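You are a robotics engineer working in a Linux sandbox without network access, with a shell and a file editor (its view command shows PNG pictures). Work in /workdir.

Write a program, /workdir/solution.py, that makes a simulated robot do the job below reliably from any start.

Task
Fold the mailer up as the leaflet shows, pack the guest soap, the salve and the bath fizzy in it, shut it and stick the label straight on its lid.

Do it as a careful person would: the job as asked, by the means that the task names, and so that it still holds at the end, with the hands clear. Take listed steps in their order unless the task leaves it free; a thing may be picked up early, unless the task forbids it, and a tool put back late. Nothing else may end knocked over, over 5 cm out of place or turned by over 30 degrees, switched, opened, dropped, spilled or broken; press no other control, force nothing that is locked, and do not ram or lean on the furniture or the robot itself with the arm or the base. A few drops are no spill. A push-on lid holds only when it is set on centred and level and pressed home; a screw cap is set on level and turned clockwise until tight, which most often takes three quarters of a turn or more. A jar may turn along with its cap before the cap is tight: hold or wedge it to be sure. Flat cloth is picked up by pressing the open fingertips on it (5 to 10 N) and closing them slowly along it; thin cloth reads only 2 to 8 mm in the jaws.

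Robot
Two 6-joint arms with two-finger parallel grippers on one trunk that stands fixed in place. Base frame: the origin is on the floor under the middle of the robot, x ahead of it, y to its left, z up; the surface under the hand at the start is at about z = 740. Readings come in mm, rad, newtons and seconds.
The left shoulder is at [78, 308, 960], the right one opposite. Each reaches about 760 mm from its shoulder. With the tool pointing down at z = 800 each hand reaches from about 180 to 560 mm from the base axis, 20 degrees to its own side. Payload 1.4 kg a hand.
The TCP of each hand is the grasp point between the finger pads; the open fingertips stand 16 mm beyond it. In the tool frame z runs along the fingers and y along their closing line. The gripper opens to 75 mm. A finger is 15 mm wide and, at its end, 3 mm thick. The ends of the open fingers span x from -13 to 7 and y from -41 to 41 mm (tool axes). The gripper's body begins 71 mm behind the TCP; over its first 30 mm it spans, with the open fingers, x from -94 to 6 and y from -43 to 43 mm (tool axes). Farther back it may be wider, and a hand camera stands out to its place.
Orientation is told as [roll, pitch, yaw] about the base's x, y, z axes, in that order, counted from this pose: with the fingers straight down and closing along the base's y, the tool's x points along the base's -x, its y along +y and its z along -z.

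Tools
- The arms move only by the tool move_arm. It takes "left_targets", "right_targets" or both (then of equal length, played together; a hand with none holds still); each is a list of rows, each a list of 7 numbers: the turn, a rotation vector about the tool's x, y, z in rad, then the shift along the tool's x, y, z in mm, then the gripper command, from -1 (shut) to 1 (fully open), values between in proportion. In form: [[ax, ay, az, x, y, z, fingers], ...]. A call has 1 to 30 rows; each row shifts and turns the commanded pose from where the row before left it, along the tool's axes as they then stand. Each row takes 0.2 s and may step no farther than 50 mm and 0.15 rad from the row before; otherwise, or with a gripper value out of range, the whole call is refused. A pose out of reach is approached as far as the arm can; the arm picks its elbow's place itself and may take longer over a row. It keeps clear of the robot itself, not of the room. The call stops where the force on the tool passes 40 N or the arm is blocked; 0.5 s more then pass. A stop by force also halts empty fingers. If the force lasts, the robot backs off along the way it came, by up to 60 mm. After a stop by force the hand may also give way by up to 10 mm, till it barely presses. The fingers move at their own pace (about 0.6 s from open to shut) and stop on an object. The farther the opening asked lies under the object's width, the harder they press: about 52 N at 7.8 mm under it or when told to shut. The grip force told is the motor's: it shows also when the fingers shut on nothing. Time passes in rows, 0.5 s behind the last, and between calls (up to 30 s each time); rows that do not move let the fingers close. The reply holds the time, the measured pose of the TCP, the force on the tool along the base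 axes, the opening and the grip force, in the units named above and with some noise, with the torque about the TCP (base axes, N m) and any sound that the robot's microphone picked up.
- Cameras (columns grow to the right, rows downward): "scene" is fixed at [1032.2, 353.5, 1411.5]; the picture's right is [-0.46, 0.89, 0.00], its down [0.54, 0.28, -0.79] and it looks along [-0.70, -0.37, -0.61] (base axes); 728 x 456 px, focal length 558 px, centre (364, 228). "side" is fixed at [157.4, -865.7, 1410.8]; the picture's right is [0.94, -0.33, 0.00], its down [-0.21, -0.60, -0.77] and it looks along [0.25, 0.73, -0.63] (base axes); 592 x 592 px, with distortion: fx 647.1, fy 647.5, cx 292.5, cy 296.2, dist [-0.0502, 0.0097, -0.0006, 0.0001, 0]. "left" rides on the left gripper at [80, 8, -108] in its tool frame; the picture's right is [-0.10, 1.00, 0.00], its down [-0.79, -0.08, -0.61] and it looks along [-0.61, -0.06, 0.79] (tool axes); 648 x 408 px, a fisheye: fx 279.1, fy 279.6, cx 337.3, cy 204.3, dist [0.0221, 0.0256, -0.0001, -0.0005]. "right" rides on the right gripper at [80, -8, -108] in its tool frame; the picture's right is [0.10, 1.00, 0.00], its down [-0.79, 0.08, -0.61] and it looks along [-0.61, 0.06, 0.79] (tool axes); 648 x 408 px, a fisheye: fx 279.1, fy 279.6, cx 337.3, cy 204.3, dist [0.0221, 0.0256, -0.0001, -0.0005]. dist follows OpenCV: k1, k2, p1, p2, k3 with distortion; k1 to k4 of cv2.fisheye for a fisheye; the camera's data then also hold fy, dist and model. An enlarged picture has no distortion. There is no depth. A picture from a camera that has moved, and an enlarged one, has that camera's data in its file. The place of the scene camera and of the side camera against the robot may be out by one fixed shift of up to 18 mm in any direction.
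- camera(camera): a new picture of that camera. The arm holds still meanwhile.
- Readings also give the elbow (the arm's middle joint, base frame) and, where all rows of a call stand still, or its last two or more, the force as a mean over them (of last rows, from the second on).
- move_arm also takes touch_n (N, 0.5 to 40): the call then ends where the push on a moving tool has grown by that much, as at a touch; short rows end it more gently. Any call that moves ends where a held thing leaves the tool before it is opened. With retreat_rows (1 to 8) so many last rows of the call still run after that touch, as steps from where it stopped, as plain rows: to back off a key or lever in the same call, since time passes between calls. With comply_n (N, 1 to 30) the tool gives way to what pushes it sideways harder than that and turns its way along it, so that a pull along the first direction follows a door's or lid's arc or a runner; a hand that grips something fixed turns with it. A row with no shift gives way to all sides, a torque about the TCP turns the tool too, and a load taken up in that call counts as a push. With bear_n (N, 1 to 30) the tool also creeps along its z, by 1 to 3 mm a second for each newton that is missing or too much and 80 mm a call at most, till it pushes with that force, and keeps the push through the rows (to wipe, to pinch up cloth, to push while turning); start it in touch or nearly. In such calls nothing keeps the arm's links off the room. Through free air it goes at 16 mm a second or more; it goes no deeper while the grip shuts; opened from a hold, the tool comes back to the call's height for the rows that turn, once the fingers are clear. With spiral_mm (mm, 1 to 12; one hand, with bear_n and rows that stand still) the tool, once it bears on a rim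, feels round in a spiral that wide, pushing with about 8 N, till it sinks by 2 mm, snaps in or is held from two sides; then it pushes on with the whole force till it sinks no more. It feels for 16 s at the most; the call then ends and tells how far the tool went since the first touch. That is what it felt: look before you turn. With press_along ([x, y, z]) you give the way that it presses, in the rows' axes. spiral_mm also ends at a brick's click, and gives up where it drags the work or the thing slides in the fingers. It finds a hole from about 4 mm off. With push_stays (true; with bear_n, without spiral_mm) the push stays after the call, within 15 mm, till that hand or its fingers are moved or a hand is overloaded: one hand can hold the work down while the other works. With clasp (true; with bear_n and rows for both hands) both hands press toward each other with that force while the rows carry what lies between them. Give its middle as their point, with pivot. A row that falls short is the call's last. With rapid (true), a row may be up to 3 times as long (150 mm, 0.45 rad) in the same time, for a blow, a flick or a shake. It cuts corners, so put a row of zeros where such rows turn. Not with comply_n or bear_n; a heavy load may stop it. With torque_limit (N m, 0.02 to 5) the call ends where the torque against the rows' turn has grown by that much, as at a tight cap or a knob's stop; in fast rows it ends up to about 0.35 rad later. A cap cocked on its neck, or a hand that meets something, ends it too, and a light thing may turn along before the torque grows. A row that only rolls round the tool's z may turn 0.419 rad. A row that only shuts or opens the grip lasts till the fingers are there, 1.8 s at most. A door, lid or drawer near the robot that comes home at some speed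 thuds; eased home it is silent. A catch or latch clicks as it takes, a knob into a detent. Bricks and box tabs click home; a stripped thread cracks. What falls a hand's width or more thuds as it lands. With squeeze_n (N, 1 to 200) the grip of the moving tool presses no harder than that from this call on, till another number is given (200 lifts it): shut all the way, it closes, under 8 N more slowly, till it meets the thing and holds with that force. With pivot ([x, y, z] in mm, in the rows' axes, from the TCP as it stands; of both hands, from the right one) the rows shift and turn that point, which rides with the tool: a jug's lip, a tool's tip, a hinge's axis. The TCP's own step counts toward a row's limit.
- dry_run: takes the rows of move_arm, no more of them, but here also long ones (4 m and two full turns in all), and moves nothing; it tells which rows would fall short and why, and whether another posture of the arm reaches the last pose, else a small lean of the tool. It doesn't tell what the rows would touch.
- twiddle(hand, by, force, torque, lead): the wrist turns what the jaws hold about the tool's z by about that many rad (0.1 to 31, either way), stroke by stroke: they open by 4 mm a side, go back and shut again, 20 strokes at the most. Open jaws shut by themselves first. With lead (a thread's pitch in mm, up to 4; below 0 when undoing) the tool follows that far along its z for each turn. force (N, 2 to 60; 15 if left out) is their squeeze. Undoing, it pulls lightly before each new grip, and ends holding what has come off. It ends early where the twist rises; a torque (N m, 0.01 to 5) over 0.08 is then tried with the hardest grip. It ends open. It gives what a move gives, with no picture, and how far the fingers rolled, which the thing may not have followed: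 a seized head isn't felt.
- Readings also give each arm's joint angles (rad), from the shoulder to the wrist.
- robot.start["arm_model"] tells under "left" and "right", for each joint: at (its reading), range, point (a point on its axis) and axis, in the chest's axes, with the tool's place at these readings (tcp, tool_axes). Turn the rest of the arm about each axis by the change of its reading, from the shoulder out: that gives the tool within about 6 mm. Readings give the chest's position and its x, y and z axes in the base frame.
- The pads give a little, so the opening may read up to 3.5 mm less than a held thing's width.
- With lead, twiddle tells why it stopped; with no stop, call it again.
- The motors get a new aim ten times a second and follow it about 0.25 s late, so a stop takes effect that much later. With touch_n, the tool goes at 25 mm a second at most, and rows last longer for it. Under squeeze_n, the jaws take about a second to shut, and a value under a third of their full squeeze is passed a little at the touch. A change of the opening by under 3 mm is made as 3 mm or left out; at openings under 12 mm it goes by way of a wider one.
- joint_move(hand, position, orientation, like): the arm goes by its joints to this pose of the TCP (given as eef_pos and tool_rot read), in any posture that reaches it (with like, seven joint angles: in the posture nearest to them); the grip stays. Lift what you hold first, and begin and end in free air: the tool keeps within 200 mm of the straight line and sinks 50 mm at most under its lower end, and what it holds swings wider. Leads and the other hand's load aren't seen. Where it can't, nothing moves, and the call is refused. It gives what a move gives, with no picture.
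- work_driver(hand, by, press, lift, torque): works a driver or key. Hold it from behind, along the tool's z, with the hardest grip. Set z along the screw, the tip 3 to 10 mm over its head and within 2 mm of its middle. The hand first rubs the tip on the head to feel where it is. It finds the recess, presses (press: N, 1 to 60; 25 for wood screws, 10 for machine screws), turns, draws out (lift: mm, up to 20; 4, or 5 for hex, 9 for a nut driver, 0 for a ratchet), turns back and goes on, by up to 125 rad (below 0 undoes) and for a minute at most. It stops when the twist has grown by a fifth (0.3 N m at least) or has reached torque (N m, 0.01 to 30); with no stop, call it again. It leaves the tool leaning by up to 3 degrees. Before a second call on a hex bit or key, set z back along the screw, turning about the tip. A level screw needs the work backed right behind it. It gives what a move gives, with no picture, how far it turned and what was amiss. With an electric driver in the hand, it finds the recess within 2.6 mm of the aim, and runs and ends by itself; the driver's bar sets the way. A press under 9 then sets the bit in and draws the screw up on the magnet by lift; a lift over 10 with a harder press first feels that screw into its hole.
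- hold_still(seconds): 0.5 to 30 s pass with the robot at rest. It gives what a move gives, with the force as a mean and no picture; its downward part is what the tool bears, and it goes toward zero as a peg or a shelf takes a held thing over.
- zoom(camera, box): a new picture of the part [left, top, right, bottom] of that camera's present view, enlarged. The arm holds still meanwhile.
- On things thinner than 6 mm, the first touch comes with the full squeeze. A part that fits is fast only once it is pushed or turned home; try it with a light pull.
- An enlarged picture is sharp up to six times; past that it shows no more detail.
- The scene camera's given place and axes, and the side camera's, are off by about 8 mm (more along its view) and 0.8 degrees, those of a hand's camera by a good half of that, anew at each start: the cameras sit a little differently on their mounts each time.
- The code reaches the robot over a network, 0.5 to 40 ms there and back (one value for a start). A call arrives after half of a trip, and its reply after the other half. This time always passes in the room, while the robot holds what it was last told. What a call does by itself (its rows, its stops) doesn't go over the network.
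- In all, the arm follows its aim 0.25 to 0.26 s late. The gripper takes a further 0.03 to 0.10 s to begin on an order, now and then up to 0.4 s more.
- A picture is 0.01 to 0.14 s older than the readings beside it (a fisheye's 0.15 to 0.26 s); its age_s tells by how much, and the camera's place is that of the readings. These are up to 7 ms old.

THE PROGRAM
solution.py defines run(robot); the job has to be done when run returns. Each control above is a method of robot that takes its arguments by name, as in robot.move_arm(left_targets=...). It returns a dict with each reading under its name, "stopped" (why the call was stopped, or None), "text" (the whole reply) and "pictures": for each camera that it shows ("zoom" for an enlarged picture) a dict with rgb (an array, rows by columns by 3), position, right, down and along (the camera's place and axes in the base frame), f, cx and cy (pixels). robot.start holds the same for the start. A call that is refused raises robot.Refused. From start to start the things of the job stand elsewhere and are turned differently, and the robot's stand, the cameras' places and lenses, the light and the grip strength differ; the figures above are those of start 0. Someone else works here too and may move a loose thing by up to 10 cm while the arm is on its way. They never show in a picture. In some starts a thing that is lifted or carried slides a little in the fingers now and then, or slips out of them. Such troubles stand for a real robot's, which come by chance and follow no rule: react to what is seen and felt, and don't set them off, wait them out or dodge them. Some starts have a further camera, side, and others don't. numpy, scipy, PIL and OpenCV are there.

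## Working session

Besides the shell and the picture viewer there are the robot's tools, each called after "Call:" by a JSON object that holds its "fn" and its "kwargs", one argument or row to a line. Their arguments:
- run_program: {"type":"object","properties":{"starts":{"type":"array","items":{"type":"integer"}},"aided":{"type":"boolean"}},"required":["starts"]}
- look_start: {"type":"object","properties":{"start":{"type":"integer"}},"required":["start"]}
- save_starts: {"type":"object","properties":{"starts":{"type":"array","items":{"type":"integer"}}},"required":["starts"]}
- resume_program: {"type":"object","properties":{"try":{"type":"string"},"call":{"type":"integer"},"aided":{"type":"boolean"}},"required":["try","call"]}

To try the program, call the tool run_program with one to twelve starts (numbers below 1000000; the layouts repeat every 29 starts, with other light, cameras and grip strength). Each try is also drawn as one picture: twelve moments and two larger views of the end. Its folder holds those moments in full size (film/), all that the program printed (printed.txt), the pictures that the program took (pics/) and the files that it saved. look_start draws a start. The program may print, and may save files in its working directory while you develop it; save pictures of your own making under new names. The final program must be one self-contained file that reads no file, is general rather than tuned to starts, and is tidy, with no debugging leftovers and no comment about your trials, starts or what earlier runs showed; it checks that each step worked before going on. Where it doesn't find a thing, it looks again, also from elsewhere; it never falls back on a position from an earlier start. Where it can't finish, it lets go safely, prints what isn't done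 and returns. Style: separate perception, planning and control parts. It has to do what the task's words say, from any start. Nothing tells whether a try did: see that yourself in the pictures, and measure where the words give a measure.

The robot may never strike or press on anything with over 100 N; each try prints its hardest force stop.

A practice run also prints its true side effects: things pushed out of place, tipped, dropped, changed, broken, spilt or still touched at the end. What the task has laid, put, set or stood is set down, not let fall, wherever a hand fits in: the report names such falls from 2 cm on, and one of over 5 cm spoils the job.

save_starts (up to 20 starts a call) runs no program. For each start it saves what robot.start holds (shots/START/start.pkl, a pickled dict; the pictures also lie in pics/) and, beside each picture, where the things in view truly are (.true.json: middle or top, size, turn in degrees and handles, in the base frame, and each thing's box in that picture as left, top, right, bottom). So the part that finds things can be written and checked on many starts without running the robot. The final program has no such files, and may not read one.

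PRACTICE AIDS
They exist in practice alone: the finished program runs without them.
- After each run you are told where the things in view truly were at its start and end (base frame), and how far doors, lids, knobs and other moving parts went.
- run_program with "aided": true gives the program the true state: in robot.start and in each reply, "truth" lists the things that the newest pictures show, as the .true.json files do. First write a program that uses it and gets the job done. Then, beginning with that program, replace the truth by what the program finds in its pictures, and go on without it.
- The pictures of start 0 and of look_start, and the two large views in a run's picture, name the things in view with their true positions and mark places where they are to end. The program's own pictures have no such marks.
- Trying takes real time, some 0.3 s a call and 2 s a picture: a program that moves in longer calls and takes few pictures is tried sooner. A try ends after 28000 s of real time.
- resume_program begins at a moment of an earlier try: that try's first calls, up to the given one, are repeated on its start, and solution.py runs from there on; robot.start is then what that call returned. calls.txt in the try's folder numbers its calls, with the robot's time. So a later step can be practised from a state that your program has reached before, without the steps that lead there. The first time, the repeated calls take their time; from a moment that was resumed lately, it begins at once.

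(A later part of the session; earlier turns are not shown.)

```bash
cd /workdir && cat src/20_arm.py src/40_plan.py src/42_room.py
```

```text
# ======================================================================================
# The arms: kinematics, and what lies between their readings and the truth
# ======================================================================================

JOINT_LOW = np.array([-2.583, -1.536, 0.36, -1.536, 0.2, -2.059])    # short of a straight elbow or wrist
JOINT_HIGH = np.array([3.019, 2.059, 3.054, 1.536, 3.107, 2.059])
JOINT_STIFFNESS = np.array([240.0, 300.0, 280.0, 30.0, 18.0, 15.0])
JOINT_LEVER = np.array([350.0, 300.0, 280.0, 200.0, 170.0, 130.0])   # about how far the hand goes per rad
SHOULDER = np.array([60.0, -300.0, 960.0])
UPPER_ARM, FOREARM, FOREARM_BEND, WRIST_LINK = 264.0, 252.24, 0.2402, 74.3
TIP_FROM_TCP = np.array([-5.0, 0.0, 16.0])
TIP_FROM_WRIST = np.array([44.0, 0.0, 166.1]) + TIP_FROM_TCP
FULL_GAP, TIP_WIDTH, TIP_THICKNESS = 75.0, 12.0, 2.5
MIRROR = np.diag([1.0, -1.0, 1.0, 1.0])


def as_right(hand, frame):
    """The left arm is the mirror image of the right one."""
    return MIRROR @ frame @ MIRROR if hand == "left" else frame


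def joint_angles(hand, tip):
    """The six joint angles for a fingertip pose; the elbow is straight where it is too far."""
    tip = as_right(hand, tip)
    across, _, along = tip[:3, :3].T
    wrist = apply(tip, -TIP_FROM_WRIST) - SHOULDER
    outward = unit([wrist[0], wrist[1], 0])
    normal = np.array([-outward[1], outward[0], 0])
    pitch = np.arctan2(along @ outward, along[2]) % (2 * np.pi)
    swivel = np.cos(pitch) * outward - [0, 0, np.sin(pitch)]
    reach = wrist @ outward - WRIST_LINK * np.sin(pitch) - 20
    height = wrist[2] - WRIST_LINK * np.cos(pitch)
    elbow = np.arccos(np.clip((reach ** 2 + height ** 2 - UPPER_ARM ** 2 - FOREARM ** 2)
                              / (2 * UPPER_ARM * FOREARM), -1, 1))
    shoulder = np.arctan2(reach, height) - np.arctan2(FOREARM * np.sin(elbow),
                                                      UPPER_ARM + FOREARM * np.cos(elbow))
    return np.array([np.arctan2(outward[1], outward[0]), shoulder, elbow + FOREARM_BEND,
                     pitch - shoulder - elbow - FOREARM_BEND,
                     np.pi / 2 - np.arcsin(np.clip(along @ normal, -1, 1)),
                     np.arctan2(-swivel @ tip[:3, 1], swivel @ across)])


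def joint_margin(hand, tip):
    """How far (rad) the nearest joint is from its end; below zero the pose is out of reach."""
    angles = joint_angles(hand, tip)
    return min((angles - JOINT_LOW).min(), (JOINT_HIGH - angles).min())


def arm_chain(angles):
    """Fingertip pose of the right arm, and a point on and the direction of each joint's axis."""
    links = ((0, 0, 0), (20, 0, 0), (0, 0, UPPER_ARM), (-60, 0, 245), (0, 0, WRIST_LINK), (0, 0, 0))
    point, axes, points, directions = SHOULDER, np.eye(3), [], []
    for link, axis, angle in zip(links, (2, 1, 1, 1, 0, 2), angles - [0, 0, 0, 0, np.pi / 2, 0]):
        point = point + axes @ link
        points.append(point)
        directions.append(axes[:, axis])
        axes = axes @ rotation(np.eye(3)[axis] * angle)
    return pose(point + axes @ TIP_FROM_WRIST, axes), np.array(points), np.array(directions)


def within_reach(hand, tip):
    """This pose, or the nearest one that the joints allow."""
    angles = np.clip(joint_angles(hand, tip), JOINT_LOW + 0.01, JOINT_HIGH - 0.01)
    return as_right(hand, arm_chain(angles)[0])


def gravity_torques(angles):
    """Roughly what the arm's own weight puts on each joint (N m)."""
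    tip, points, directions = arm_chain(angles)
    centres = np.array([points[0], points[1:3].mean(0), points[2:4].mean(0),
                        points[4] - 50 * directions[4], points[4], apply(tip, (-39, 0, -116))])
    weights = np.triu(np.tile([0, 13.7, 9.8, 4.5, 3.9, 5.9], (6, 1)))
    moments = (weights @ centres - weights.sum(1)[:, None] * points) / 1000
    return moments[:, 0] * directions[:, 1] - moments[:, 1] * directions[:, 0]


def pushing(hand, tip, force):
    """The pose to aim at so that the soft joints make fingertips held at `tip` exert `force`."""
    angles = joint_angles(hand, tip)
    rest, points, directions = arm_chain(angles)
    levers = np.cross(directions, rest[:3, 3] - points) / 1000
    torques = levers @ (np.asarray(force) * (1, SIDE[hand], 1))
    return tip @ as_right(hand, inverse(rest) @ arm_chain(angles + torques / JOINT_STIFFNESS)[0])


class ArmModel:
    """Joint offsets, sag and play of one arm, and how its base and its camera really sit."""

    SPREAD = np.r_[0.5, 1, 1, 4, 3, 3,                 # joint offsets, degrees
                   0.01, 0.1, 0.15, 0.5, 0.5, 0.01,    # sag, degrees per N m
                   0.01, 0.01, 0.01, 0.25, 0.25, 0.01, # play, degrees
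                   15, 15, 10, 0.4, 0.4, 0.4,          # base, mm and degrees
                   3, 3, 3, 0.5, 0.5, 0.5]             # camera, mm and degrees

    def __init__(self, hand, mount):
        self.hand = hand
        self.mount = mount
        self.errors = np.zeros(len(self.SPREAD))

    def tip_at(self, angles, torques):
        offset, sag, play, base, _ = self.errors.reshape(5, 6)
        tip = arm_chain(angles + np.radians(offset + sag * torques + play * np.tanh(torques / 0.1)))[0]
        tilt = rotation(np.radians(base[3:]))
        return as_right(self.hand, pose(SHOULDER - tilt @ SHOULDER + base[:3], tilt) @ tip)

    def camera_on(self, tip):
        slip = self.errors[-6:]
        return tip @ self.mount @ pose(slip[:3], rotation(np.radians(slip[3:])))

    def true_pose(self, read):
        angles = joint_angles(self.hand, read)
        nominal = as_right(self.hand, arm_chain(angles)[0])
        return read @ inverse(nominal) @ self.tip_at(angles, gravity_torques(angles))

    def read_pose(self, true):
        read = true
        for _ in range(4):
            read = read @ inverse(self.true_pose(read)) @ true
        return read


def calibrate(models, sightings, blank):
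    """Fit the arm models to (hand, read pose, camera pose in the box frame) triples.

    Returns the blank's frame and the root mean square of what is left unexplained (mm).
    """
    postures = [joint_angles(hand, read) for hand, read, _ in sightings]
    torques = [gravity_torques(angles) for angles in postures]

    def misfit(x):
        for hand, share in zip(HANDS, x[3:].reshape(2, -1)):
            models[hand].errors = share * ArmModel.SPREAD
        box, rows = on_table(*x[:3]), []
        for (hand, _, seen), angles, torque in zip(sightings, postures, torques):
            gap = inverse(box @ seen) @ models[hand].camera_on(models[hand].tip_at(angles, torque))
            rows += [apply(gap, (0, 0, 150)) - (0, 0, 150), 150 * rotation_vector(gap[:3, :3])]
        return np.r_[np.ravel(rows) / 0.4, x[3:]]

    fit = least_squares(misfit, np.r_[place_of(blank), np.zeros(2 * len(ArmModel.SPREAD))],
                        loss="soft_l1", f_scale=2.5, max_nfev=25, ftol=1e-4)
    left_over = misfit(fit.x)[:6 * len(sightings)] * 0.4
    return on_table(*fit.x[:3]), float(np.sqrt(np.mean(left_over ** 2)))


# ======================================================================================
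# Planning
# ======================================================================================

OVERFOLD = 142.0    # card that is held this far over springs back to nearly square
SETTING_TIME = 5.0  # s for which a crease is held bent
DRAG_EXCESS = 1.3   # fingertips creep on the card that they drag
THRUST = 12.0       # N against a cut edge, so that friction can lift it
ELBOW_ROOM = 25.0   # what an arm keeps free around it on its way
FORK = 40.0         # opening of a hand that has one finger under a panel and one over it


def sprung_back(degrees):
    """Where a crease comes to rest after it was held at this angle."""
    return 0.61 * degrees - 3.5


def grip(position, heading=-90.0, lean=(0.0, 0.0)):
    """A fingertip pose.

    With the fingers straight down, `heading` is the direction (degrees from X) in which the
    camera stands out; the hand is then leant over its tips by `lean` degrees towards X and Y.
    """
    upright = np.array([[cosd(heading), sind(heading), 0], [sind(heading), -cosd(heading), 0],
                        [0, 0, -1]]).T
    return pose(position, rotation(np.radians([-lean[1], lean[0], 0])) @ upright)


def rest_pose(hand):
    return grip((290, -SIDE[hand] * 310, TABLE_Z + 220), 180)


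def survey_poses(hand, blank):
    """Varied poses from which a hand's camera sees most of the flat blank."""
    side = SIDE[hand]
    x, y, _ = apply(blank, (0, 30, 0))
    frame = on_table(np.clip(x, 320, 420), y, -90)
    wishes = [(0, 30, 150, 0, (0, 0)), (60, 20, 105, 0, (40, 0)), (90, -10, 105, 60, (35, -10)),
              (0, -10, 115, 110, (10, 10)), (-40, 10, 105, 50, (-15, 0)), (0, 40, 110, 10, (0, -25)),
              (90, 30, 105, -50, (15, -10)), (60, 0, 110, -30, (20, 20)), (-30, 10, 105, 20, (30, 10))]
    poses = []
    for aside, ahead, up, turn, lean in wishes:
        for back in range(0, 200, 20):
            wish = frame @ grip((side * (aside + back), ahead - 0.6 * back, up), -90 + side * turn,
                                (side * lean[0], lean[1]))
            if joint_margin(hand, wish) > 0.2:
                poses.append(wish)
                break
    return poses


HAND_BALLS = np.array([(91, -8, -131, 21), (45, -8, -135, 8), (-45, 0, -58, 14), (-39, 0, -135, 30),
                       (-39, 0, -175, 34), *((x, y, -92, 14) for x in (-79, -39, 1) for y in (-33, 33))])
FINGER_BALLS = np.array([(0, 0, -5, 6), (-4, 0, -18, 11), (0, 4, -38, 10), (-22, 4, -38, 10), (0, 10, -62, 14),
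                         (-36, 8, -60, 14), (-70, 10, -74, 14)])


def arm_balls(hand, angles, opening=None, bare=0.0):
    """Balls (x, y, z, radius) that fill an arm; with an opening also its fingers, but for `bare` mm."""
    tip, joints, axes = arm_chain(angles)
    balls = HAND_BALLS if opening is None else np.vstack(
        [HAND_BALLS] + [(FINGER_BALLS + (0, opening / 2, 0, 0)) * (1, side, 1, 1) for side in (-1, 1)])
    balls = balls[balls[:, 2] < -bare]
    forearm = joints[3] + np.outer((0, 60, 120, 180), rotation(FOREARM_BEND * axes[2]) @ unit(joints[2] - joints[3]))
    centres = np.vstack([apply(tip, balls[:, :3]), joints[4] - 58 * axes[4], joints[2], forearm])
    return np.c_[centres * (1, SIDE[hand], 1), np.r_[balls[:, 3], 38, 45, 46, 36, 36, 36]]


def mailer_balls(box, angles):
    """Small balls that cover the mailer."""
    frames = panel_frames(angles)
    centres = np.vstack([apply(box @ frames[name], panel.samples()) for name, panel in PANELS.items()])
    return np.c_[centres, np.full(len(centres), 3.0)]


def other_arm_balls(hand, tip, opening):
    """Balls round an arm as the other one has to see it: the robot keeps its arms well apart."""
    return arm_balls(hand, joint_angles(hand, tip), opening) + (0, 0, 0, 10)


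def gap_between(balls, others):
    return (cdist(balls[:, :3], others[:, :3]) - balls[:, 3:] - others[:, 3]).min()


def box_distance(points, centre, half):
    beyond = np.abs(points - centre) - half
    return np.linalg.norm(np.maximum(beyond, 0), axis=-1) + np.minimum(beyond.max(-1), 0)


class Room:
    """What stands around the mailer, each thing as a frame on the table."""

    def __init__(self, feeder, tray, leaflet, edge):
        self.feeder, self.tray, self.leaflet, self.edge = feeder, tray, leaflet, edge

    def clearance(self, points):
        """Distance from the feeder, the tray with its goods, the leaflet and the robot's trunk."""
        return np.min([box_distance(apply(inverse(self.feeder), points), 0, (60, 60, 76)),
                       box_distance(apply(inverse(self.feeder), points), (0, -60, 75), (30, 25, 1)),
                       box_distance(apply(inverse(self.tray), points), 0, (85, 110, 30)),
                       apply(inverse(self.leaflet), points) @ (0, -cosd(20), sind(20)),
                       box_distance(points, (0, 0, 821), (157, 440, 33))], 0)

    def free(self, balls):
        return (np.minimum(self.clearance(balls[:, :3]), balls[:, 2] - TABLE_Z) - balls[:, 3]).min()

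    def margin(self, hand, tip):
        """How much room (mm) an arm has at this pose; a degree to a joint's end counts as 2 mm."""
        return min(self.free(arm_balls(hand, joint_angles(hand, tip))), 2 * np.degrees(joint_margin(hand, tip)))

    def route(self, hand, start, goal, opening, obstacles):
        """Poses on a short way through the joints' space that keeps off the room and the obstacles."""
        def clearance(angles):
            balls = arm_balls(hand, angles, opening)
            return min(self.free(balls), gap_between(balls, obstacles))

        def steps(*corners):
            return np.vstack([np.linspace(a, b, 2 + int(np.abs((b - a) * JOINT_LEVER).max() / 18))[1:]
                              for a, b in zip(corners, corners[1:])])

        first, last = (joint_angles(hand, within_reach(hand, tip)) for tip in (start, goal))
        at_first, at_last = clearance(first), clearance(last)
        detours = np.random.default_rng(0).normal(size=(150, 6)) * np.linspace(0, 160, 150)[:, None] / JOINT_LEVER
        best, shortfall = None, np.inf
        for detour in detours:
            way = steps(first, *(np.clip(first + share * (last - first) + detour, JOINT_LOW + 0.1, JOINT_HIGH - 0.05)
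                                 for share in (0.2, 0.8)), last)
            count, worst = np.arange(len(way)), 0.0
            wanted = np.minimum(ELBOW_ROOM, np.minimum(at_first + 2 * count, at_last + 2 * count[::-1]) - 2)
            for index in np.argsort(count % 5, kind="stable"):
                worst = max(worst, wanted[index] - clearance(way[index]))
                if worst >= shortfall:
                    break
            else:
                best, shortfall = way, worst
                if worst == 0:
                    break
        return [as_right(hand, arm_chain(angles)[0]) for angles in best[-3::-2][::-1]] + [goal], shortfall
```

```bash
cd /workdir && cat src/50_control.py src/60_job.py
```

```text
# ======================================================================================
# Control
# ======================================================================================

def read_tip(reply, hand):
    """A hand's fingertip pose as its motors tell it."""
    roll, pitch, yaw = reply[f"{hand}_tool_rot"]
    axes = (rotation((0, 0, yaw)) @ rotation((0, pitch, 0)) @ rotation((roll, 0, 0))
            @ np.diag([-1.0, 1.0, -1.0]))
    return pose(reply[f"{hand}_eef_pos"], axes) @ pose(TIP_FROM_TCP)


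class Rig:
    """Moves the hands to true poses and takes pictures whose cameras stand at true poses."""

    ROW_SECONDS, ROWS_PER_CALL = 0.2, 30

    def __init__(self, robot):
        self.robot = robot
        self.readings = {k: v for k, v in robot.start.items() if k != "pictures"}
        self.lenses = {name: View(picture) for name, picture in robot.start["pictures"].items()}
        self.fixed = {name: np.eye(4) for name in self.lenses if name not in HANDS}
        self.command = {hand: self.read(hand) for hand in HANDS}
        self.opening = {hand: FULL_GAP for hand in HANDS}
        self.models = {hand: ArmModel(hand, inverse(self.read(hand)) @ self.lenses[hand].pose)
                       for hand in HANDS}

    def read(self, hand):
        return read_tip(self.readings, hand)

    def tip(self, hand):
        return self.models[hand].true_pose(self.read(hand))

    def aim(self, hand):
        return self.models[hand].true_pose(self.command[hand])

    def gap(self, hand):
        return self.readings[f"{hand}_finger_gap"]

    def force(self, hand):
        return np.array(self.readings[f"{hand}_contact_force"])

    def note(self, reply):
        self.readings.update({k: v for k, v in reply.items() if k != "pictures"})
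        return reply["stopped"]

    def camera_pose(self, camera):
        if camera in HANDS:
            return self.models[camera].camera_on(self.tip(camera))
        return self.fixed[camera] @ self.lenses[camera].pose

    def look(self, camera, points=None):
        """A new picture; with points, an enlarged one that just holds them."""
        lens = self.lenses[camera]
        told = self.read(camera) @ self.models[camera].mount if camera in HANDS else lens.pose
        true = self.camera_pose(camera)
        if points is None:
            view = View(self.robot.camera(camera=camera)["pictures"][camera])
        else:
            pixels = lens.pixels(apply(lens.pose @ inverse(true), points))
            low = np.clip(pixels.min(0), 0, lens.size - 24)
            high = np.clip(pixels.max(0), low + 24, lens.size)
            box = [int(v) for v in (*low, *high)]
            view = View(self.robot.zoom(camera=camera, box=box)["pictures"]["zoom"])
        view.pose = true @ inverse(told) @ view.pose
        return view

    def wait(self, seconds=0.5):
        self.note(self.robot.hold_still(seconds=seconds))

    def move(self, paths, speed=150.0, **options):
        """Play a list of (true pose, opening) for one hand or both; returns why it stopped."""
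        aims = subdivide({hand: [(self.aim(hand), self.opening[hand])] + path for hand, path in paths.items()},
                         speed * self.ROW_SECONDS, 0.13)
        aims = subdivide({hand: [(self.command[hand], self.opening[hand])]
                          + [(within_reach(hand, self.models[hand].read_pose(tip)), opening)
                             for tip, opening in rows] for hand, rows in aims.items()}, 46, 0.145)
        for first in range(0, len(next(iter(aims.values()))), self.ROWS_PER_CALL):
            stopped = self.play({hand: rows[first:first + self.ROWS_PER_CALL]
                                 for hand, rows in aims.items()}, **options)
            if stopped:
                return stopped
        return None

    def jump(self, hand, tip):
        """Go by the joints to a pose in free air, after which the commanded pose is known for sure."""
        read = self.models[hand].read_pose(tip)
        axes = read[:3, :3] @ np.diag([-1.0, 1.0, -1.0])
        turns = np.arctan2(axes[2, 1], axes[2, 2]), -np.arcsin(axes[2, 0]), np.arctan2(axes[1, 0], axes[0, 0])
        self.note(self.robot.joint_move(hand=hand, position=apply(read, -TIP_FROM_TCP).tolist(),
                                        orientation=[float(turn) for turn in turns]))
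        self.command[hand] = read

    def play(self, aims, **options):
        """One call of move_arm through these (read pose, opening) rows."""
        trails, targets = {}, {}
        for hand, rows in aims.items():
            trails[hand] = [self.command[hand]] + [aim for aim, _ in rows]
            tcps = [tip @ pose(-TIP_FROM_TCP) for tip in trails[hand]]
            steps = [inverse(a) @ b for a, b in zip(tcps, tcps[1:])]
            targets[f"{hand}_targets"] = [
                [*rotation_vector(step[:3, :3]).tolist(), *step[:3, 3].tolist(),
                 float(np.clip(2 * opening / FULL_GAP - 1, -1, 1))]
                for step, (_, opening) in zip(steps, rows)]
        stopped = self.note(self.robot.move_arm(**targets, **options))
        for hand, rows in aims.items():
            self.command[hand], self.opening[hand] = rows[-1]
            if stopped:
                self.command[hand], row = nearest_on(trails[hand], self.read(hand))
                self.opening[hand] = rows[row][1]
                if "now the measured one" in stopped:
                    self.command[hand] = self.read(hand)
            if f"{hand} hand out of reach" in self.readings["text"]:
                self.command[hand], stopped = self.read(hand), stopped or "out of reach"
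        return stopped


def subdivide(paths, *longest):
    """Rows that lead along paths of (pose, opening) in step, none longer than these mm and rad."""
    rows = {hand: [] for hand in paths}
    for index in range(1, max(map(len, paths.values()))):
        legs = {hand: (path + index * path[-1:])[index - 1:index + 1] for hand, path in paths.items()}
        spans = np.array([separation(start[0], end[0]) for start, end in legs.values()])
        count = max(1, int(np.ceil((spans / longest).max())))
        for hand, ((start, was), (end, opening)) in legs.items():
            rows[hand] += [(blend(start, end, share), was + share * (opening - was))
                           for share in np.arange(1, count + 1) / count]
    return rows


def nearest_on(trail, reached):
    """The pose on a trail of poses that lies nearest to the reached one, and its row."""
    shares = np.linspace(0, 1, 21)
    candidates = [(blend(a, b, share), row)
                  for row, (a, b) in enumerate(zip(trail, trail[1:])) for share in shares]
    return min(candidates, key=lambda c: np.hypot(*np.multiply(separation(c[0], reached), (1, 100))))


# ======================================================================================
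# The job
# ======================================================================================

class Job:
    def __init__(self, robot):
        self.rig = Rig(robot)
        self.box = None
        self.angles = {}
        self.last = {}

    def travel(self, goals, opening=0.0):
        rig = self.rig
        paths = {}
        for hand, goal in goals.items():
            other = OTHER[hand]
            obstacles = np.vstack([other_arm_balls(other, rig.tip(other), rig.opening[other]),
                                   mailer_balls(self.box, self.angles)])
            poses, shortfall = self.room.route(hand, rig.aim(hand), goal, max(opening, rig.opening[hand]), obstacles)
            if shortfall > 0:
                print('route short', hand, round(shortfall))
            paths[hand] = [(p, opening) for p in poses]
        return rig.move(paths, 230)

    def path(self, hand, stroke):
        return [(pushing(hand, self.box @ step.pose, self.box[:3, :3] @ step.force), step.opening)
                for step in for_hand(hand, stroke)]

    def here(self, hand):
        """The waypoint at which a hand is aimed now."""
        step = Waypoint((0, 0, 0), 0, opening=self.rig.opening[hand])
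        return for_hand(hand, [step.but(pose=inverse(self.box) @ self.rig.aim(hand))])[0]

    def rebase(self, box):
        """The box is found to be here; what the hands were last told stays the same in the room."""
        change = inverse(box) @ self.box
        for hand, step in self.last.items():
            step = for_hand(hand, [step])[0]
            self.last[hand] = for_hand(hand, [step.but(pose=change @ step.pose)])[0]
        self.box = box

    def go_both(self, strokes, speed=50, **options):
        self.last.update({hand: stroke[-1] for hand, stroke in strokes.items()})
        return self.rig.move({hand: self.path(hand, stroke) for hand, stroke in strokes.items()}, speed, **options)

    def go(self, hand, stroke, speed=50, **options):
        return self.go_both({hand: stroke}, speed, **options)

    def do(self, hand, stroke, speed=50, **options):
        """Travel to a stroke's start, and play it."""
        self.travel({hand: self.path(hand, stroke[:1])[0][0]}, stroke[0].opening)
        return self.go(hand, stroke, speed, **options)

    def withdraw(self, hand, *shifts):
        self.go(hand, [self.last[hand].but(shift, force=np.zeros(3)) for shift in shifts], 120)

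    def rest(self, *hands):
        self.travel({hand: rest_pose(hand) for hand in hands or HANDS})

    @contextlib.contextmanager
    def pinned(self, hand, spots, stroke, *folds, against=(0, 0)):
        """This hand holds the mailer down, out of the way of the other's stroke and of these folds."""
        other = OTHER[hand]
        obstacles = np.vstack([mailer_balls(self.box, self.angles | fold) for fold in ({}, *folds)]
                              + [other_arm_balls(other, self.box @ step.pose, step.opening)
                                 for step in for_hand(other, stroke)])
        pin = plan_pin(self.room, hand, self.box, spots, obstacles[obstacles[:, 2] > TABLE_Z + 5], against)
        self.do(hand, pin, 80)
        yield
        self.go(hand, pin[1::-1], 120)

    def shift_box(self, goal, tolerance=6):
        for _ in range(6):
            strokes = drag(inverse(self.box) @ goal)
            if max(separation(stroke[1].pose, stroke[-2].pose)[0] for stroke in strokes.values()) < tolerance:
                break
            paths = {hand: self.path(hand, strokes[hand]) for hand in HANDS}
            self.travel({hand: paths[hand][0][0] for hand in HANDS})
            self.rig.move({hand: paths[hand][1:2] for hand in HANDS}, 100)
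            self.rig.move({hand: paths[hand][2:-2] for hand in HANDS}, 30)
            self.rig.move({hand: paths[hand][-2:] for hand in HANDS}, 120)
            self.observe()
        self.rest()

    def carry_box(self, hand, goal):
        self.box = goal
        self.go(hand, [self.last[hand]])

    def fold_walls(self, goal):
        lift = lift_edge((135, 176), (1, 0), -90, 48, 40)
        with self.pinned("left", [(x, 172) for x in (30, 50, 70)], lift, against=(-1, 0)):
            self.do("right", lift)
            self.mark("lift", "right flap")
        flat, bent, slack, leant = plan_heave(self.room, "right", self.box, goal)
        heave = swing_lid(flat, bent)
        with self.pinned("left", [(10, -20)], heave, {"back": bent[0]}):
            self.do("right", scoop_flap() + [holding_flap(*flat, 14), heave[0]] + heave)
            self.rig.wait(SETTING_TIME)
            self.mark(f"heave {flat} {bent}", "back")
            self.go("right", swing_lid(bent, slack, effort=0), 80)
        self.angles["back"] = slack[0]
        self.rest("left")
        self.carry_box("right", goal)
        catch = catch_front_wall()
        self.do("left", catch[:1])
        self.go("right", [holding_flap(*leant).but((0, 0, 10))])
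        self.mark("tilt", "back", "front")
        self.go("left", catch[1:3])
        self.go_both({"left": catch[3:] + [anchor_front_wall(62)], "right": [holding_flap(*slack).but((0, 6, 0))]})
        self.mark("catch", "front")

    def set_walls(self):
        start, bent, slack = plan_second_heave(self.room, "right", self.box)
        self.go("right", [self.last["right"].but(opening=14), holding_flap(*start, 14)] + 2 * [holding_flap(*start)])
        self.go("right", swing_lid(start, bent))
        self.rig.wait(SETTING_TIME)
        self.mark(f"swing {bent}", "back")
        self.go("right", swing_lid(bent, slack, effort=0) + leave_flap(slack), 80)
        self.go("left", [anchor_front_wall(104)])
        self.rig.wait(SETTING_TIME)
        self.mark("front set", "front")
        self.go("left", [anchor_front_wall(62)])
        self.leave_front_wall("left")

    def take_front_wall(self, hand, goal):
        self.observe("front")
        wall = self.angles["front"]
        around = holding_front(max(wall, 68), opening=36)
        around = around.but(holding_front(wall).pose[:3, 3] - around.pose[:3, 3])
        self.do(hand, [around.but((0, -4, 0), back=45), around.but((0, -4, 0)), around.but(opening=0.0)])
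        self.mark("pinched")
        self.go(hand, [holding_front(100).but((0, 0, 5))])
        self.mark("stood")
        self.carry_box(hand, goal)
        self.go(hand, [holding_front(90).but(force=2 * DOWN)])
        self.angles["front"] = 87

    def leave_front_wall(self, hand):
        held = self.last[hand].but(force=np.zeros(3))
        self.go(hand, [held] + [held.but((0, -4, 0), back, opening=44) for back in (0, 40)], 80)

    def fold_ears(self, hand, degrees):
        for wall in ("front", "back"):
            self.observe(wall)
            push, leave = fold_ear(wall, self.angles[wall], degrees)
            self.do(hand, push)
            self.rig.wait(SETTING_TIME)
            self.mark("ear", f"{hand} {wall} ear", wall)
            self.go(hand, leave, 80)

    def fold_side(self, hand):
        holder = OTHER[hand]
        self.observe()
        level, scoop = self.here(holder), scoop_wing()
        self.do(hand, scoop[:1])
        self.go(holder, [level.but(pose=turn_about((98, 0, 0), (0, 1, 0), 9) @ level.pose)])
        self.mark("rolled up", f"{hand} inner")
        self.go(hand, scoop[1:3])
        self.go_both({hand: scoop[3:], holder: [level]})
        self.mark("pinch", f"{hand} inner")
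        self.go(hand, raise_wing())
        self.rig.wait(SETTING_TIME)
        self.mark("raised", f"{hand} inner")
        self.go(hand, leave_wing(), 80)
        self.mark("left", f"{hand} inner")

    def roll_side(self, hand):
        self.do(hand, roll_wing())
        for step in squeeze_wing():
            self.go(hand, [step], 20)
        self.mark("rolled", f"{hand} inner")

    def let_go(self, hand):
        apart = self.here(hand).but((0, 0, 4), opening=45)
        self.go(hand, [apart] * 3 + [apart.but(back=90)], 100)

    def fold_flap(self, hand, degrees):
        clamp = holding_tuck(0, 0, 22, -12, 40)
        self.do(OTHER[hand], [clamp.but(back=75), clamp, clamp.but(opening=0.0), clamp.but(opening=0.0, force=5 * DOWN)])
        push, leave = fold_ear("lid", 89, degrees)
        self.do(hand, push)
        self.rig.wait(SETTING_TIME)
        self.mark("flap")
        self.go(hand, leave, 80)
        self.mark("off")

    def survey(self):
        rig = self.rig
        self.travel({hand: rest_pose(hand) for hand in HANDS})
        blank, score = find_blank([rig.look(camera) for camera in rig.lenses])
        sightings = []
        for hand in HANDS:
            for goal in survey_poses(hand, blank):
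                self.travel({hand: goal})
                rig.wait()
                seen = locate_camera(rig.look(hand), blank)
                if seen is not None:
                    sightings.append((hand, rig.read(hand), seen))
            self.travel({hand: rest_pose(hand)})
        self.box, error = calibrate(rig.models, sightings, blank)
        self.sightings = sightings
        print("survey", round(score, 2), len(sightings), round(error, 2), place_of(self.box).round(1))
        corners = apply(self.box, [(x, y, 0) for x in (-230, 230) for y in (-130, 280)])
        for camera in rig.fixed:
            view = rig.look(camera, corners)
            seen = locate_camera(view, self.box)
            if seen is not None:
                rig.fixed[camera] = self.box @ seen @ inverse(view.pose)
```

```bash
cd /workdir && cat exp/dev.py; echo ------; cat exp/e40.py; echo -----; cat exp/e41.py; cat build.py; cat last.sh
```

```text
import pickle, base64, zlib
np.set_printoptions(suppress=True, linewidth=170, precision=1)
SHORT={'front wall':'front','back wall':'back','lid':'lid'}
def tname(n):
    n=n.replace('mailer ','')
    return SHORT.get(n,n.replace('wall top','top').replace(' wall','').replace('lid wing','flap').replace('lid ','').replace('tuck flap','tuck'))
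def abbr(n): return ''.join(w[0] for w in n.split()) if ' ' in n else n
class Counter:
    def __init__(s,robot,n=0): s._r=robot; s.n=n; s.start=robot.start; s.Refused=robot.Refused; s.truth=robot.start.get('truth',[]); s.log=open('log.txt','w')
    def __getattr__(s,k):
        f=getattr(s._r,k)
        def g(**kw):
            r=f(**kw); s.n+=1
            if 'truth' in r: s.truth=r['truth']
            extra=[l for l in r['text'].split('\n') if not l.startswith(('left_','right_','clock','chest','left joints','right joints','taken','stops so far','hardest press')) and 'times;' not in l]
            if extra and k!='dry_run': say('   [%d]'%s.n,' | '.join(extra)[:220])
            if 'passed its limit' in (r.get('stopped') or '') and ABORT[0]: raise SystemExit('force stop')
            return r
        return g
ABORT=[True]
LOG=[]
def say(*a):
    LOG.append(" ".join(str(x) for x in a).replace("np.float64","")); open('log.txt','w').write('\n'.join(LOG)+'\n')
print=say
def tangles(job): return {tname(t['name']):t['now'] for t in job.rig.robot.truth if 'now' in t}
def tbox(job):
    for t in job.rig.robot.truth:
        if t['name']=='mailer': return np.array([*t['centre'],t['yaw'],t['tilt']])
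def status(job,tag,hands=HANDS):
    r=job.rig
    say(tag,*[f"{h[0].upper()}{apply(inverse(job.box),r.tip(h)[:3,3])} F{(r.force(h)@job.box[:3,:3]).round(0)} g{r.gap(h)}" for h in hands],'|',' '.join(f'{abbr(k)}={v:.0f}' for k,v in tangles(job).items() if abs(v)>0.5),'| box',tbox(job))
NP=[0]
def peek(job,tag,at=(0,0,30),rad=150,cams=None):
    ims=[]
    for c in cams or job.rig.fixed:
        v=job.rig.look(c,None if c in HANDS else apply(job.box,np.array(at)+rad*np.r_[np.eye(3),-np.eye(3)]*[1,1,.6]))
        ims.append(cv2.resize(v.rgb,(int(v.size[0]*400/v.size[1]),400),interpolation=cv2.INTER_AREA))
    NP[0]+=1; cv2.imwrite(f'p{NP[0]:02d}_{tag}.png',np.hstack(ims)[:,:,::-1].astype(np.uint8))
def checkpoint(job,name):
    job.rig.wait(); r=job.rig
    lens={k:{**v.__dict__,'rgb':None} for k,v in r.lenses.items()}
    st=dict(n=r.robot.n,rig={k:v for k,v in r.__dict__.items() if k not in('robot','lenses','models')},lens=lens,models={h:m.__dict__ for h,m in r.models.items()},job={k:v for k,v in job.__dict__.items() if k!='rig'})
    pickle.dump(st,open(f'ck_{name}.pkl','wb')); say('CHECKPOINT',name,'call',r.robot.n)
def make(cls,d): o=cls.__new__(cls); o.__dict__.update(d); return o
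def begin(robot):
    if not STATE: return Job(Counter(robot))
    st=pickle.loads(zlib.decompress(base64.b64decode(STATE)))
    rig=make(Rig,st['rig']); rig.robot=Counter(robot,st['n']); rig.lenses={k:make(View,v) for k,v in st['lens'].items()}; rig.models={k:make(ArmModel,v) for k,v in st['models'].items()}
    job=make(Job,st['job']); job.rig=rig; return job
def fing(p,gap,toward):
    """pose such that the inner face of the finger on the `toward` side is at p's position"""
    s=np.sign(p[:3,1]@np.array(toward,float)); return p@pose((0,-s*gap/2,0))
def mv(job,speed=60,L=None,R=None,**kw):
    paths={}
    for h,pp in(('left',L),('right',R)):
        if pp is None: continue
        if not isinstance(pp,list): pp=[pp]
        g=job.rig.opening[h]; out=[]
        for p in pp:
            if isinstance(p,tuple): p,g=p
            m=joint_margin(h,job.box@p)
            if m<0.03: say('  !! margin',h,round(m,2),joint_angles(h,job.box@p).round(2).tolist())
            out.append((job.box@p,g))
        paths[h]=out
    return job.rig.move(paths,speed,**kw)
def tr(job,L=None,R=None,g=0):
    return job.travel({h:job.box@p for h,p in(('left',L),('right',R)) if p is not None},g)
def refind(job):
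    ps=[]
    for h in HANDS:
        v=job.rig.look(h); s=locate_camera(v,job.box)
        if s is not None: b=v.pose@inverse(s); ps.append(place_of(b)); say(' refind',h,place_of(b),round(b[2,3],1))
    job.box=on_table(*np.mean(ps,0))
REC=[]
_play=Rig.play
def play(self,aims,**o):
    r=_play(self,aims,**o)
    for h in aims: REC.append((h,self.command[h],self.read(h),self.force(h),np.array(self.readings[h+'_ft_torque']),r))
    pickle.dump(REC,open('rec.pkl','wb')); return r
Rig.play=play

def push(job,h,p,F): return inverse(job.box)@pushing(h,job.box@p,job.box[:3,:3]@np.array(F,float))
def anchor(job,h):
    r=job.rig; r.wait(); d=r.read(h)[:3,3]-r.command[h][:3,3]; z=r.command[h][:3,2]; r.command[h]=r.command[h].copy(); r.command[h][:3,3]+=z*(d@z); return round(float(d@z),1)
def tsee(job,name,cam='side'):
    c=apply(job.box,[*PANELS[name].outline.mean(0),10]); job.rig.look(cam,c+60*np.r_[np.eye(3),-np.eye(3)]); return tangles(job).get(name)
def edge_lift(job,h,name,pt,out,angs,force,lean,G,heading,side=0,speed=30,log=True):
    out=np.array([*out,0.]); lat=np.cross([0,0,1],out)
    def F(a,f,ex=0,z=0.5):
        fr=panel_frames(a)[name]; p=apply(fr,[*pt,0.5])+ex*out+[0,0,z-0.5]
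        return push(job,h,fing(grip(p,heading,(out*lean+lat*side)[:2]),G,out),-f*fr[:3,:3]@out)
    k='R' if h=='right' else 'L'
    tr(job,**{k:F({},0,5,50)},g=G); mv(job,80,**{k:F({},0,5,7)}); mv(job,25,**{k:F({},0,5,-0.7)})
    mv(job,25,**{k:[F({},2,0,-0.7),F({},force,0,0)]}); status(job,name+' push',[h])
    for a in angs:
        mv(job,speed,**{k:[F(b,force) for b in a]})
        if log: status(job,str(a[-1].values())[12:-1],[h])
    mv(job,100,**{k:[F(angs[-1][-1],0),F(angs[-1][-1],0,20,8)]}); status(job,'free',[h]); job.rig.wait(5); status(job,'wait',[])
    mv(job,100,**{k:F(angs[-1][-1],0,20,70)})
def dry(job,h,poses):
    r=job.rig; t=[p@pose(-TIP_FROM_TCP) for p in [r.command[h]]+poses]
    rows=[[*rotation_vector(s[:3,:3]).tolist(),*s[:3,3].tolist(),-1.] for s in(inverse(a)@b for a,b in zip(t,t[1:]))]
    return r.robot.dry_run(**{h+'_targets':rows})
def close(job,tag,cam,at,rad=15):
    v=job.rig.look(cam,apply(job.box,np.array(at)+rad*np.r_[np.eye(3),-np.eye(3)])); NP[0]+=1; cv2.imwrite(f'p{NP[0]:02d}_{tag}.png',v.rgb[:,:,::-1].astype(np.uint8))

def truth_of(job,*names):
    fr=panel_frames(job.angles)
    for n in names:
        for cam,rad in(('side',15),('scene',15),('side',40),('scene',40)):
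          if n not in tangles(job) and cam in job.rig.fixed:
            c=apply(job.box@fr[n],[*PANELS[n].outline.mean(0),0]); job.rig.look(cam,c+rad*np.r_[np.eye(3),-np.eye(3)])
        job.angles.update(tangles(job))
def true_observe(job,*names):
    truth_of(job,*names)
    if tbox(job) is None: job.rig.look('scene')
    b=tbox(job); job.box=on_table(b[0]+BOXOFF[0],b[1]+BOXOFF[1],b[3]); say('observe',b)
BOXOFF=[0,-1]; PEEK=set()
def mark(job,tag,*names):
    truth_of(job,*names); job.angles.update(tangles(job)); status(job,f'{tag} t{job.rig.readings["clock"]:.0f} #{job.rig.robot.n}')
    if tag in PEEK or 'all' in PEEK: peek(job,tag,(0,20,60),190,list(job.rig.fixed)[-1:])
Job.mark=mark
import io
class Pk(pickle.Pickler):
    def persistent_id(s,o): return o.__name__ if isinstance(o,type) and globals().get(o.__name__) is o else None
class Up(pickle.Unpickler):
    def persistent_load(s,n): return globals()[n]
def checkpoint(job,name):
    job.rig.wait(); r=job.rig; rb=r.robot; r.robot=None
    for v in r.lenses.values(): v.rgb=None
    f=io.BytesIO(); Pk(f).dump(job); r.robot=rb
    pickle.dump(dict(n=rb.n,blob=f.getvalue()),open(f'ck_{name}.pkl','wb')); say('CHECKPOINT',name,'call',rb.n)
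_begin=begin
def begin(robot):
    st=pickle.loads(zlib.decompress(base64.b64decode(STATE))) if STATE else {}
    if 'blob' not in st: return _begin(robot)
    job=Up(io.BytesIO(st['blob'])).load(); job.rig.robot=Counter(robot,st['n']); return job
def est(job,h):
    rig=job.rig; q=joint_angles(h,rig.read(h)); t,P,D=arm_chain(q); tau=(joint_angles(h,rig.command[h])-q)*JOINT_STIFFNESS
    W=1/(np.radians([.2,.25,.2,.35,.25,.4])*JOINT_STIFFNESS)
    return ((np.linalg.lstsq(np.cross(D,t[:3,3]-P)/1000*W[:,None],tau*W,rcond=None)[0]*(1,SIDE[h],1))@job.box[:3,:3]).round()
def tipat(job,h): return apply(inverse(job.box),job.rig.tip(h)[:3,3])

def true_room(job,feeder,tray,leaf,edge): job.room=Room(on_table(*feeder),on_table(*tray),on_table(leaf,0,-90),edge)
def truth_of(job,*names):
    job.rig.look(list(job.rig.fixed)[-1]) if tbox(job) is None or FRESH[0] else None
    FRESH[0]=False; T={tname(t['name']):t for t in job.rig.robot.truth if 'now' in t}; job.angles.update(tangles(job)); b=tbox(job); B=on_table(b[0],b[1],b[3])
    for w in('front','back'):
        ears=[n for n in T if n.endswith(w+' ear') or w=='back' and 'flap' in n]
        if w not in T and ears:
            def err(a):
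                fr=panel_frames(job.angles|{w:a}); return sum(np.linalg.norm(apply(B@fr[n],[*(PANELS[n].outline.min(0)+PANELS[n].outline.max(0))/2,1.5])-T[n]['centre'])**2 for n in ears)
            job.angles[w]=float(min(np.arange(0,140),key=err))
FRESH=[True]
def true_observe(job,*names):
    FRESH[0]=True; truth_of(job); b=tbox(job); job.rebase(on_table(b[0]+BOXOFF[0],b[1]+BOXOFF[1],b[3])); say('observe',b,{n:job.angles.get(n) for n in names})
Job.observe=true_observe
------
def run(robot):
    job=self=begin(robot); rig=job.rig
    PEEK.update(['lean','flat','c1','c3','end'])
    w=steadying_lid(30); job.do('left',[w.but(back=55),w,steadying_lid(),steadying_lid()]); job.mark('hold')
    job.go('right',[job.last['right'].but(opening=14,force=np.zeros(3)),holding_tuck(0,0,35,12,14),holding_tuck(0,0,35),holding_tuck(0,0,35)])
    job.go('right',[holding_tuck(0,t,35) for t in np.linspace(0,80,5)]); rig.wait(3); job.mark('lean')
    w=holding_tuck(0,44,35); job.go('right',[w,w.but(opening=36),w.but(back=55,opening=36)]); job.mark('free')
    st=roll_tuck(); job.do('right',st[:1])
    for i,w in enumerate(st[1:]): job.go('right',[w]); job.mark(f'r{i}')
    job.go('right',[w]); rig.wait(5); job.mark('flat'); checkpoint(job,'flat')
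    w=steadying_lid(20); job.go('left',[w,w,w.but(back=55)]); job.rest('left'); job.observe()
    job.go('right',[holding_tuck(l,0,15,-39).but(force=5*DOWN) for l in(10,25,45)]); job.mark('fwd')
    for i,w in enumerate([pressing_lid(52,70,70),pressing_lid(63,70,70),pressing_lid(75,70,70),pressing_lid(91,70,70),pressing_lid(91,70,70,15)]): job.go('right',[w]); job.mark(f'c{i}')
    job.withdraw('right',(0,0,10),(0,0,60)); job.rest('right'); job.observe(); job.mark('end'); checkpoint(job,'end')
-----
def run(robot):
    job=self=begin(robot); rig=job.rig
    PEEK.update(['c4','c7','end'])
    w=steadying_lid(20); job.go('left',[w,w,w.but(back=55)]); job.rest('left')
    st=lower_lid(); job.go('right',st[:2])
    for i,w in list(enumerate(st))[2:]: job.go('right',[w]); job.mark(f'c{i}')
    rig.wait(3); job.withdraw('right',(0,0,10),(0,0,90)); job.observe(); job.mark('up'); job.rest('right'); job.observe(); job.mark('end'); checkpoint(job,'end')
import sys, glob, base64, zlib, pickle
# build.py [experiment.py [checkpoint.pkl]]
src=''.join(open(f).read() for f in sorted(glob.glob('/workdir/src/*.py')))
open('/workdir/lib.py','w').write(src)
if len(sys.argv)>1:
    st=''
    if len(sys.argv)>2:
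        raw=open(sys.argv[2],'rb').read(); st=base64.b64encode(zlib.compress(raw)).decode(); print('resume at call',pickle.loads(raw)['n'])
    src+=f'\nSTATE="{st}"\n'+open('/workdir/exp/dev.py').read()+open(sys.argv[1]).read()
else: src=src.rstrip()+'\n'
compile(src,'solution.py','exec'); open('/workdir/solution.py','w').write(src)
#!/bin/bash
# last.sh [cols] [width]: print log of the newest run, montage of its peeks in tmp/m.png
cd /workdir; D=$(ls -d runs/* | tail -1); echo $D $(date +%H:%M); cat $D/log.txt | cut -c1-230; tail -5 $D/printed.txt | cut -c1-200
rm -f tmp/m.png; ls $D/p[0-9]*.png >/dev/null 2>&1 && python3 mont.py tmp/m.png ${1:-2} ${2:-800} $D/p[0-9]*.png
```

```bash
cd /workdir; ls runs/069*/; cat runs/069*/log.txt | cut -c1-250; python3 - <<'E'
import json
t=json.load(open('shots/3/pics/000_scene.true.json')) if True else None
print(type(t))
for x in (t if isinstance(t,list) else t.get('things',t)):
    print(json.dumps(x)[:330])
E
```

```text
calls.txt
ck_end.pkl
film
film.png
log.txt
p01_c4.png
p02_c7.png
p03_end.png
pics
printed.txt
rec.pkl
solution.py
c2 t550 #316 L[-334.1  -87.2  222.5] F[ 1. -5. -1.] g0.0 R[ 30.3   5.6 107.3] F[-1.  2.  4.] g7.0 | tuck=172 lid=47 rf=92 rt=86 ri=93 ro=90 front=90 rbe=90 back=91 lf=92 | box [393. -21. 742. -88.   1.]
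c3 t552 #317 L[-334.1  -87.2  222.5] F[ 1. -4. -1.] g0.0 R[29.1 -4.5 97.9] F[ 1. -1.  3.] g14.3 | tuck=163 lid=52 rf=92 rt=86 ri=93 front=90 ro=90 rbe=90 back=91 lf=92 | box [387. -21. 741. -90.   0.]
c4 t553 #318 L[-334.1  -87.2  222.5] F[ 1. -4. -2.] g0.0 R[ 28.7 -15.   86.2] F[0. 2. 6.] g24.1 | tuck=149 lid=60 rf=92 rt=86 front=90 ri=93 ro=90 rbe=90 back=91 lf=92 | box [385. -21. 741. -90.   0.]
c5 t554 #320 L[-334.1  -87.2  222.5] F[ 1. -4. -2.] g0.0 R[ 28.6 -24.4  83.8] F[ 0.  1. -1.] g36.1 | tuck=129 lid=61 rf=92 rt=86 front=90 rfe=90 ri=93 ro=90 rbe=90 back=91 | box [383. -21. 741. -90.   0.]
c6 t555 #321 L[-334.1  -87.2  222.5] F[ 0. -5. -3.] g0.0 R[ 28.8 -32.1  86.9] F[ 1. -1.  1.] g45.9 | tuck=108 lid=60 rf=92 rt=86 front=90 rfe=90 ri=93 ro=90 rbe=90 back=91 | box [380. -21. 741. -90.   0.]
c7 t556 #322 L[-334.1  -87.2  222.5] F[ 1. -4. -1.] g0.0 R[ 29.4 -39.4  88.2] F[ 3. -4.  3.] g56.3 | tuck=104 lid=64 rf=92 rt=86 front=90 rfe=90 ri=93 ro=90 rbe=90 back=91 | box [379. -21. 741. -91.   0.]
c8 t557 #324 L[-334.1  -87.2  222.5] F[ 2. -5. -1.] g0.0 R[ 28.9 -44.3  74.9] F[1. 2. 4.] g56.3 | tuck=104 lid=76 rf=92 rt=86 front=90 rfe=90 ri=93 ro=90 rbe=90 back=91 | box [379. -21. 741. -91.   0.]
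c9 t558 #325 L[-334.1  -87.2  222.5] F[ 1. -4. -1.] g0.0 R[ 28.9 -47.1  60.6] F[ 3. -2.  4.] g56.6 | lid=89 tuck=103 front=89 rt=86 rf=92 rfe=90 ri=93 ro=90 rbe=90 back=91 | box [379. -21. 741. -91.   0.]
c10 t559 #326 L[-334.1  -87.2  222.5] F[ 1. -4. -2.] g0.0 R[ 31.4 -48.3  56.7] F[-2.  3. 12.] g56.3 | lid=92 tuck=103 front=89 rt=86 rfe=90 rf=92 ri=93 ro=90 rbe=90 back=91 | box [378. -22. 741. -91.   0.]
observe [373. -23. 741. -92.   0.] {}
up t564 #329 L[-329.5  -93.6  222.5] F[ 2. -4. -2.] g0.0 R[ 34.3 -37.5 150. ] F[ 0. -0. -3.] g56.3 | tuck=104 lid=54 rf=92 rt=86 front=89 rfe=90 ri=93 ro=90 rbe=90 lf=92 | box [373. -23. 741. -92.   0.]
observe [373. -23. 741. -92.   0.] {}
end t568 #331 L[-329.5  -93.6  222.5] F[ 1. -4. -3.] g0.0 R[288.3 -72.1 220.6] F[0. 4. 0.] g0.0 | rf=92 rt=86 rfe=90 ro=90 ri=93 rbe=90 lf=92 lt=85 tuck=104 lfe=90 | box [373. -23. 741. -92.   0.]
CHECKPOINT end call 333
<class 'dict'>
{"name": "mailer", "centre": [417.0, -44.0, 741.0], "size": [196.0, 113.0, 3.0], "yaw": -102.0, "tilt": 0, "foot_top_z": [740.0, 743.0], "box": [261, 245, 383, 312]}
{"name": "guest soap", "centre": [525.0, 282.0, 757.0], "size": [70.0, 48.0, 24.0], "yaw": 115.0, "tilt": 0, "foot_top_z": [745.0, 769.0], "box": [466, 333, 519, 369]}
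{"name": "mailer inside", "top": [420.0, -45.0, 743.0], "size": [152.0, 86.0], "yaw": -102.0}
{"name": "salve", "centre": [602.0, 278.0, 756.0], "size": [48.0, 48.0, 22.0], "yaw": 107.0, "tilt": 0, "foot_top_z": [745.0, 767.0], "box": [465, 371, 500, 406]}
{"name": "bath fizzy", "centre": [620.0, 357.0, 756.0], "size": [48.0, 48.0, 22.0], "yaw": -68.0, "tilt": 0, "foot_top_z": [745.0, 767.0], "box": [518, 393, 555, 430]}
{"name": "label", "centre": [502.0, -438.0, 815.0], "size": [60.0, 90.0, 0.0], "yaw": -72.0, "tilt": 0, "foot_top_z": [814.0, 816.0], "box": [79, 218, 129, 246]}
{"name": "body wash bottle", "centre": [249.0, 667.0, 1155.0], "size": [46.0, 46.0, 170.0], "yaw": 3.0, "tilt": 0, "foot_top_z": [1070.0, 1240.0]}
{"name": "body wash bottle", "centre": [368.0, 668.0, 1155.0], "size": [46.0, 46.0, 170.0], "yaw": -3.0, "tilt": 0, "foot_top_z": [1070.0, 1240.0]}
{"name": "body lotion bottle", "centre": [249.0, 666.0, 842.0], "size": [46.0, 59.0, 183.0], "yaw": 0.0, "tilt": 0, "foot_top_z": [750.0, 933.0], "box": [718, 267, 728, 299]}
{"name": "body wash bottle", "centre": [309.0, 713.0, 1155.0], "size": [46.0, 46.0, 170.0], "yaw": -1.0, "tilt": 0, "foot_top_z": [1070.0, 1240.0]}
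{"name": "body lotion bottle", "centre": [132.0, 661.0, 842.0], "size": [46.0, 59.0, 183.0], "yaw": 1.0, "tilt": 0, "foot_top_z": [750.0, 933.0], "box": [704, 199, 728, 262]}
{"name": "body lotion bottle", "centre": [367.0, 664.0, 842.0], "size": [46.0, 59.0, 183.0], "yaw": 1.0, "tilt": 0, "foot_top_z": [750.0, 933.0]}
{"name": "body lotion bottle", "centre": [310.0, 706.0, 842.0], "size": [46.0, 59.0, 183.0], "yaw": 7.0, "tilt": 0, "foot_top_z": [750.0, 933.0]}
{"name": "body wash bottle", "centre": [426.0, 713.0, 1155.0], "size": [46.0, 46.0, 170.0], "yaw": 7.0, "tilt": 0, "foot_top_z": [1070.0, 1240.0]}
{"name": "body wash bottle", "centre": [485.0, 672.0, 1155.0], "size": [46.0, 46.0, 170.0], "yaw": 0.0, "tilt": 0, "foot_top_z": [1070.0, 1240.0]}
{"name": "body lotion bottle", "centre": [74.0, 706.0, 842.0], "size": [46.0, 59.0, 183.0], "yaw": 5.0, "tilt": 0, "foot_top_z": [750.0, 933.0]}
```

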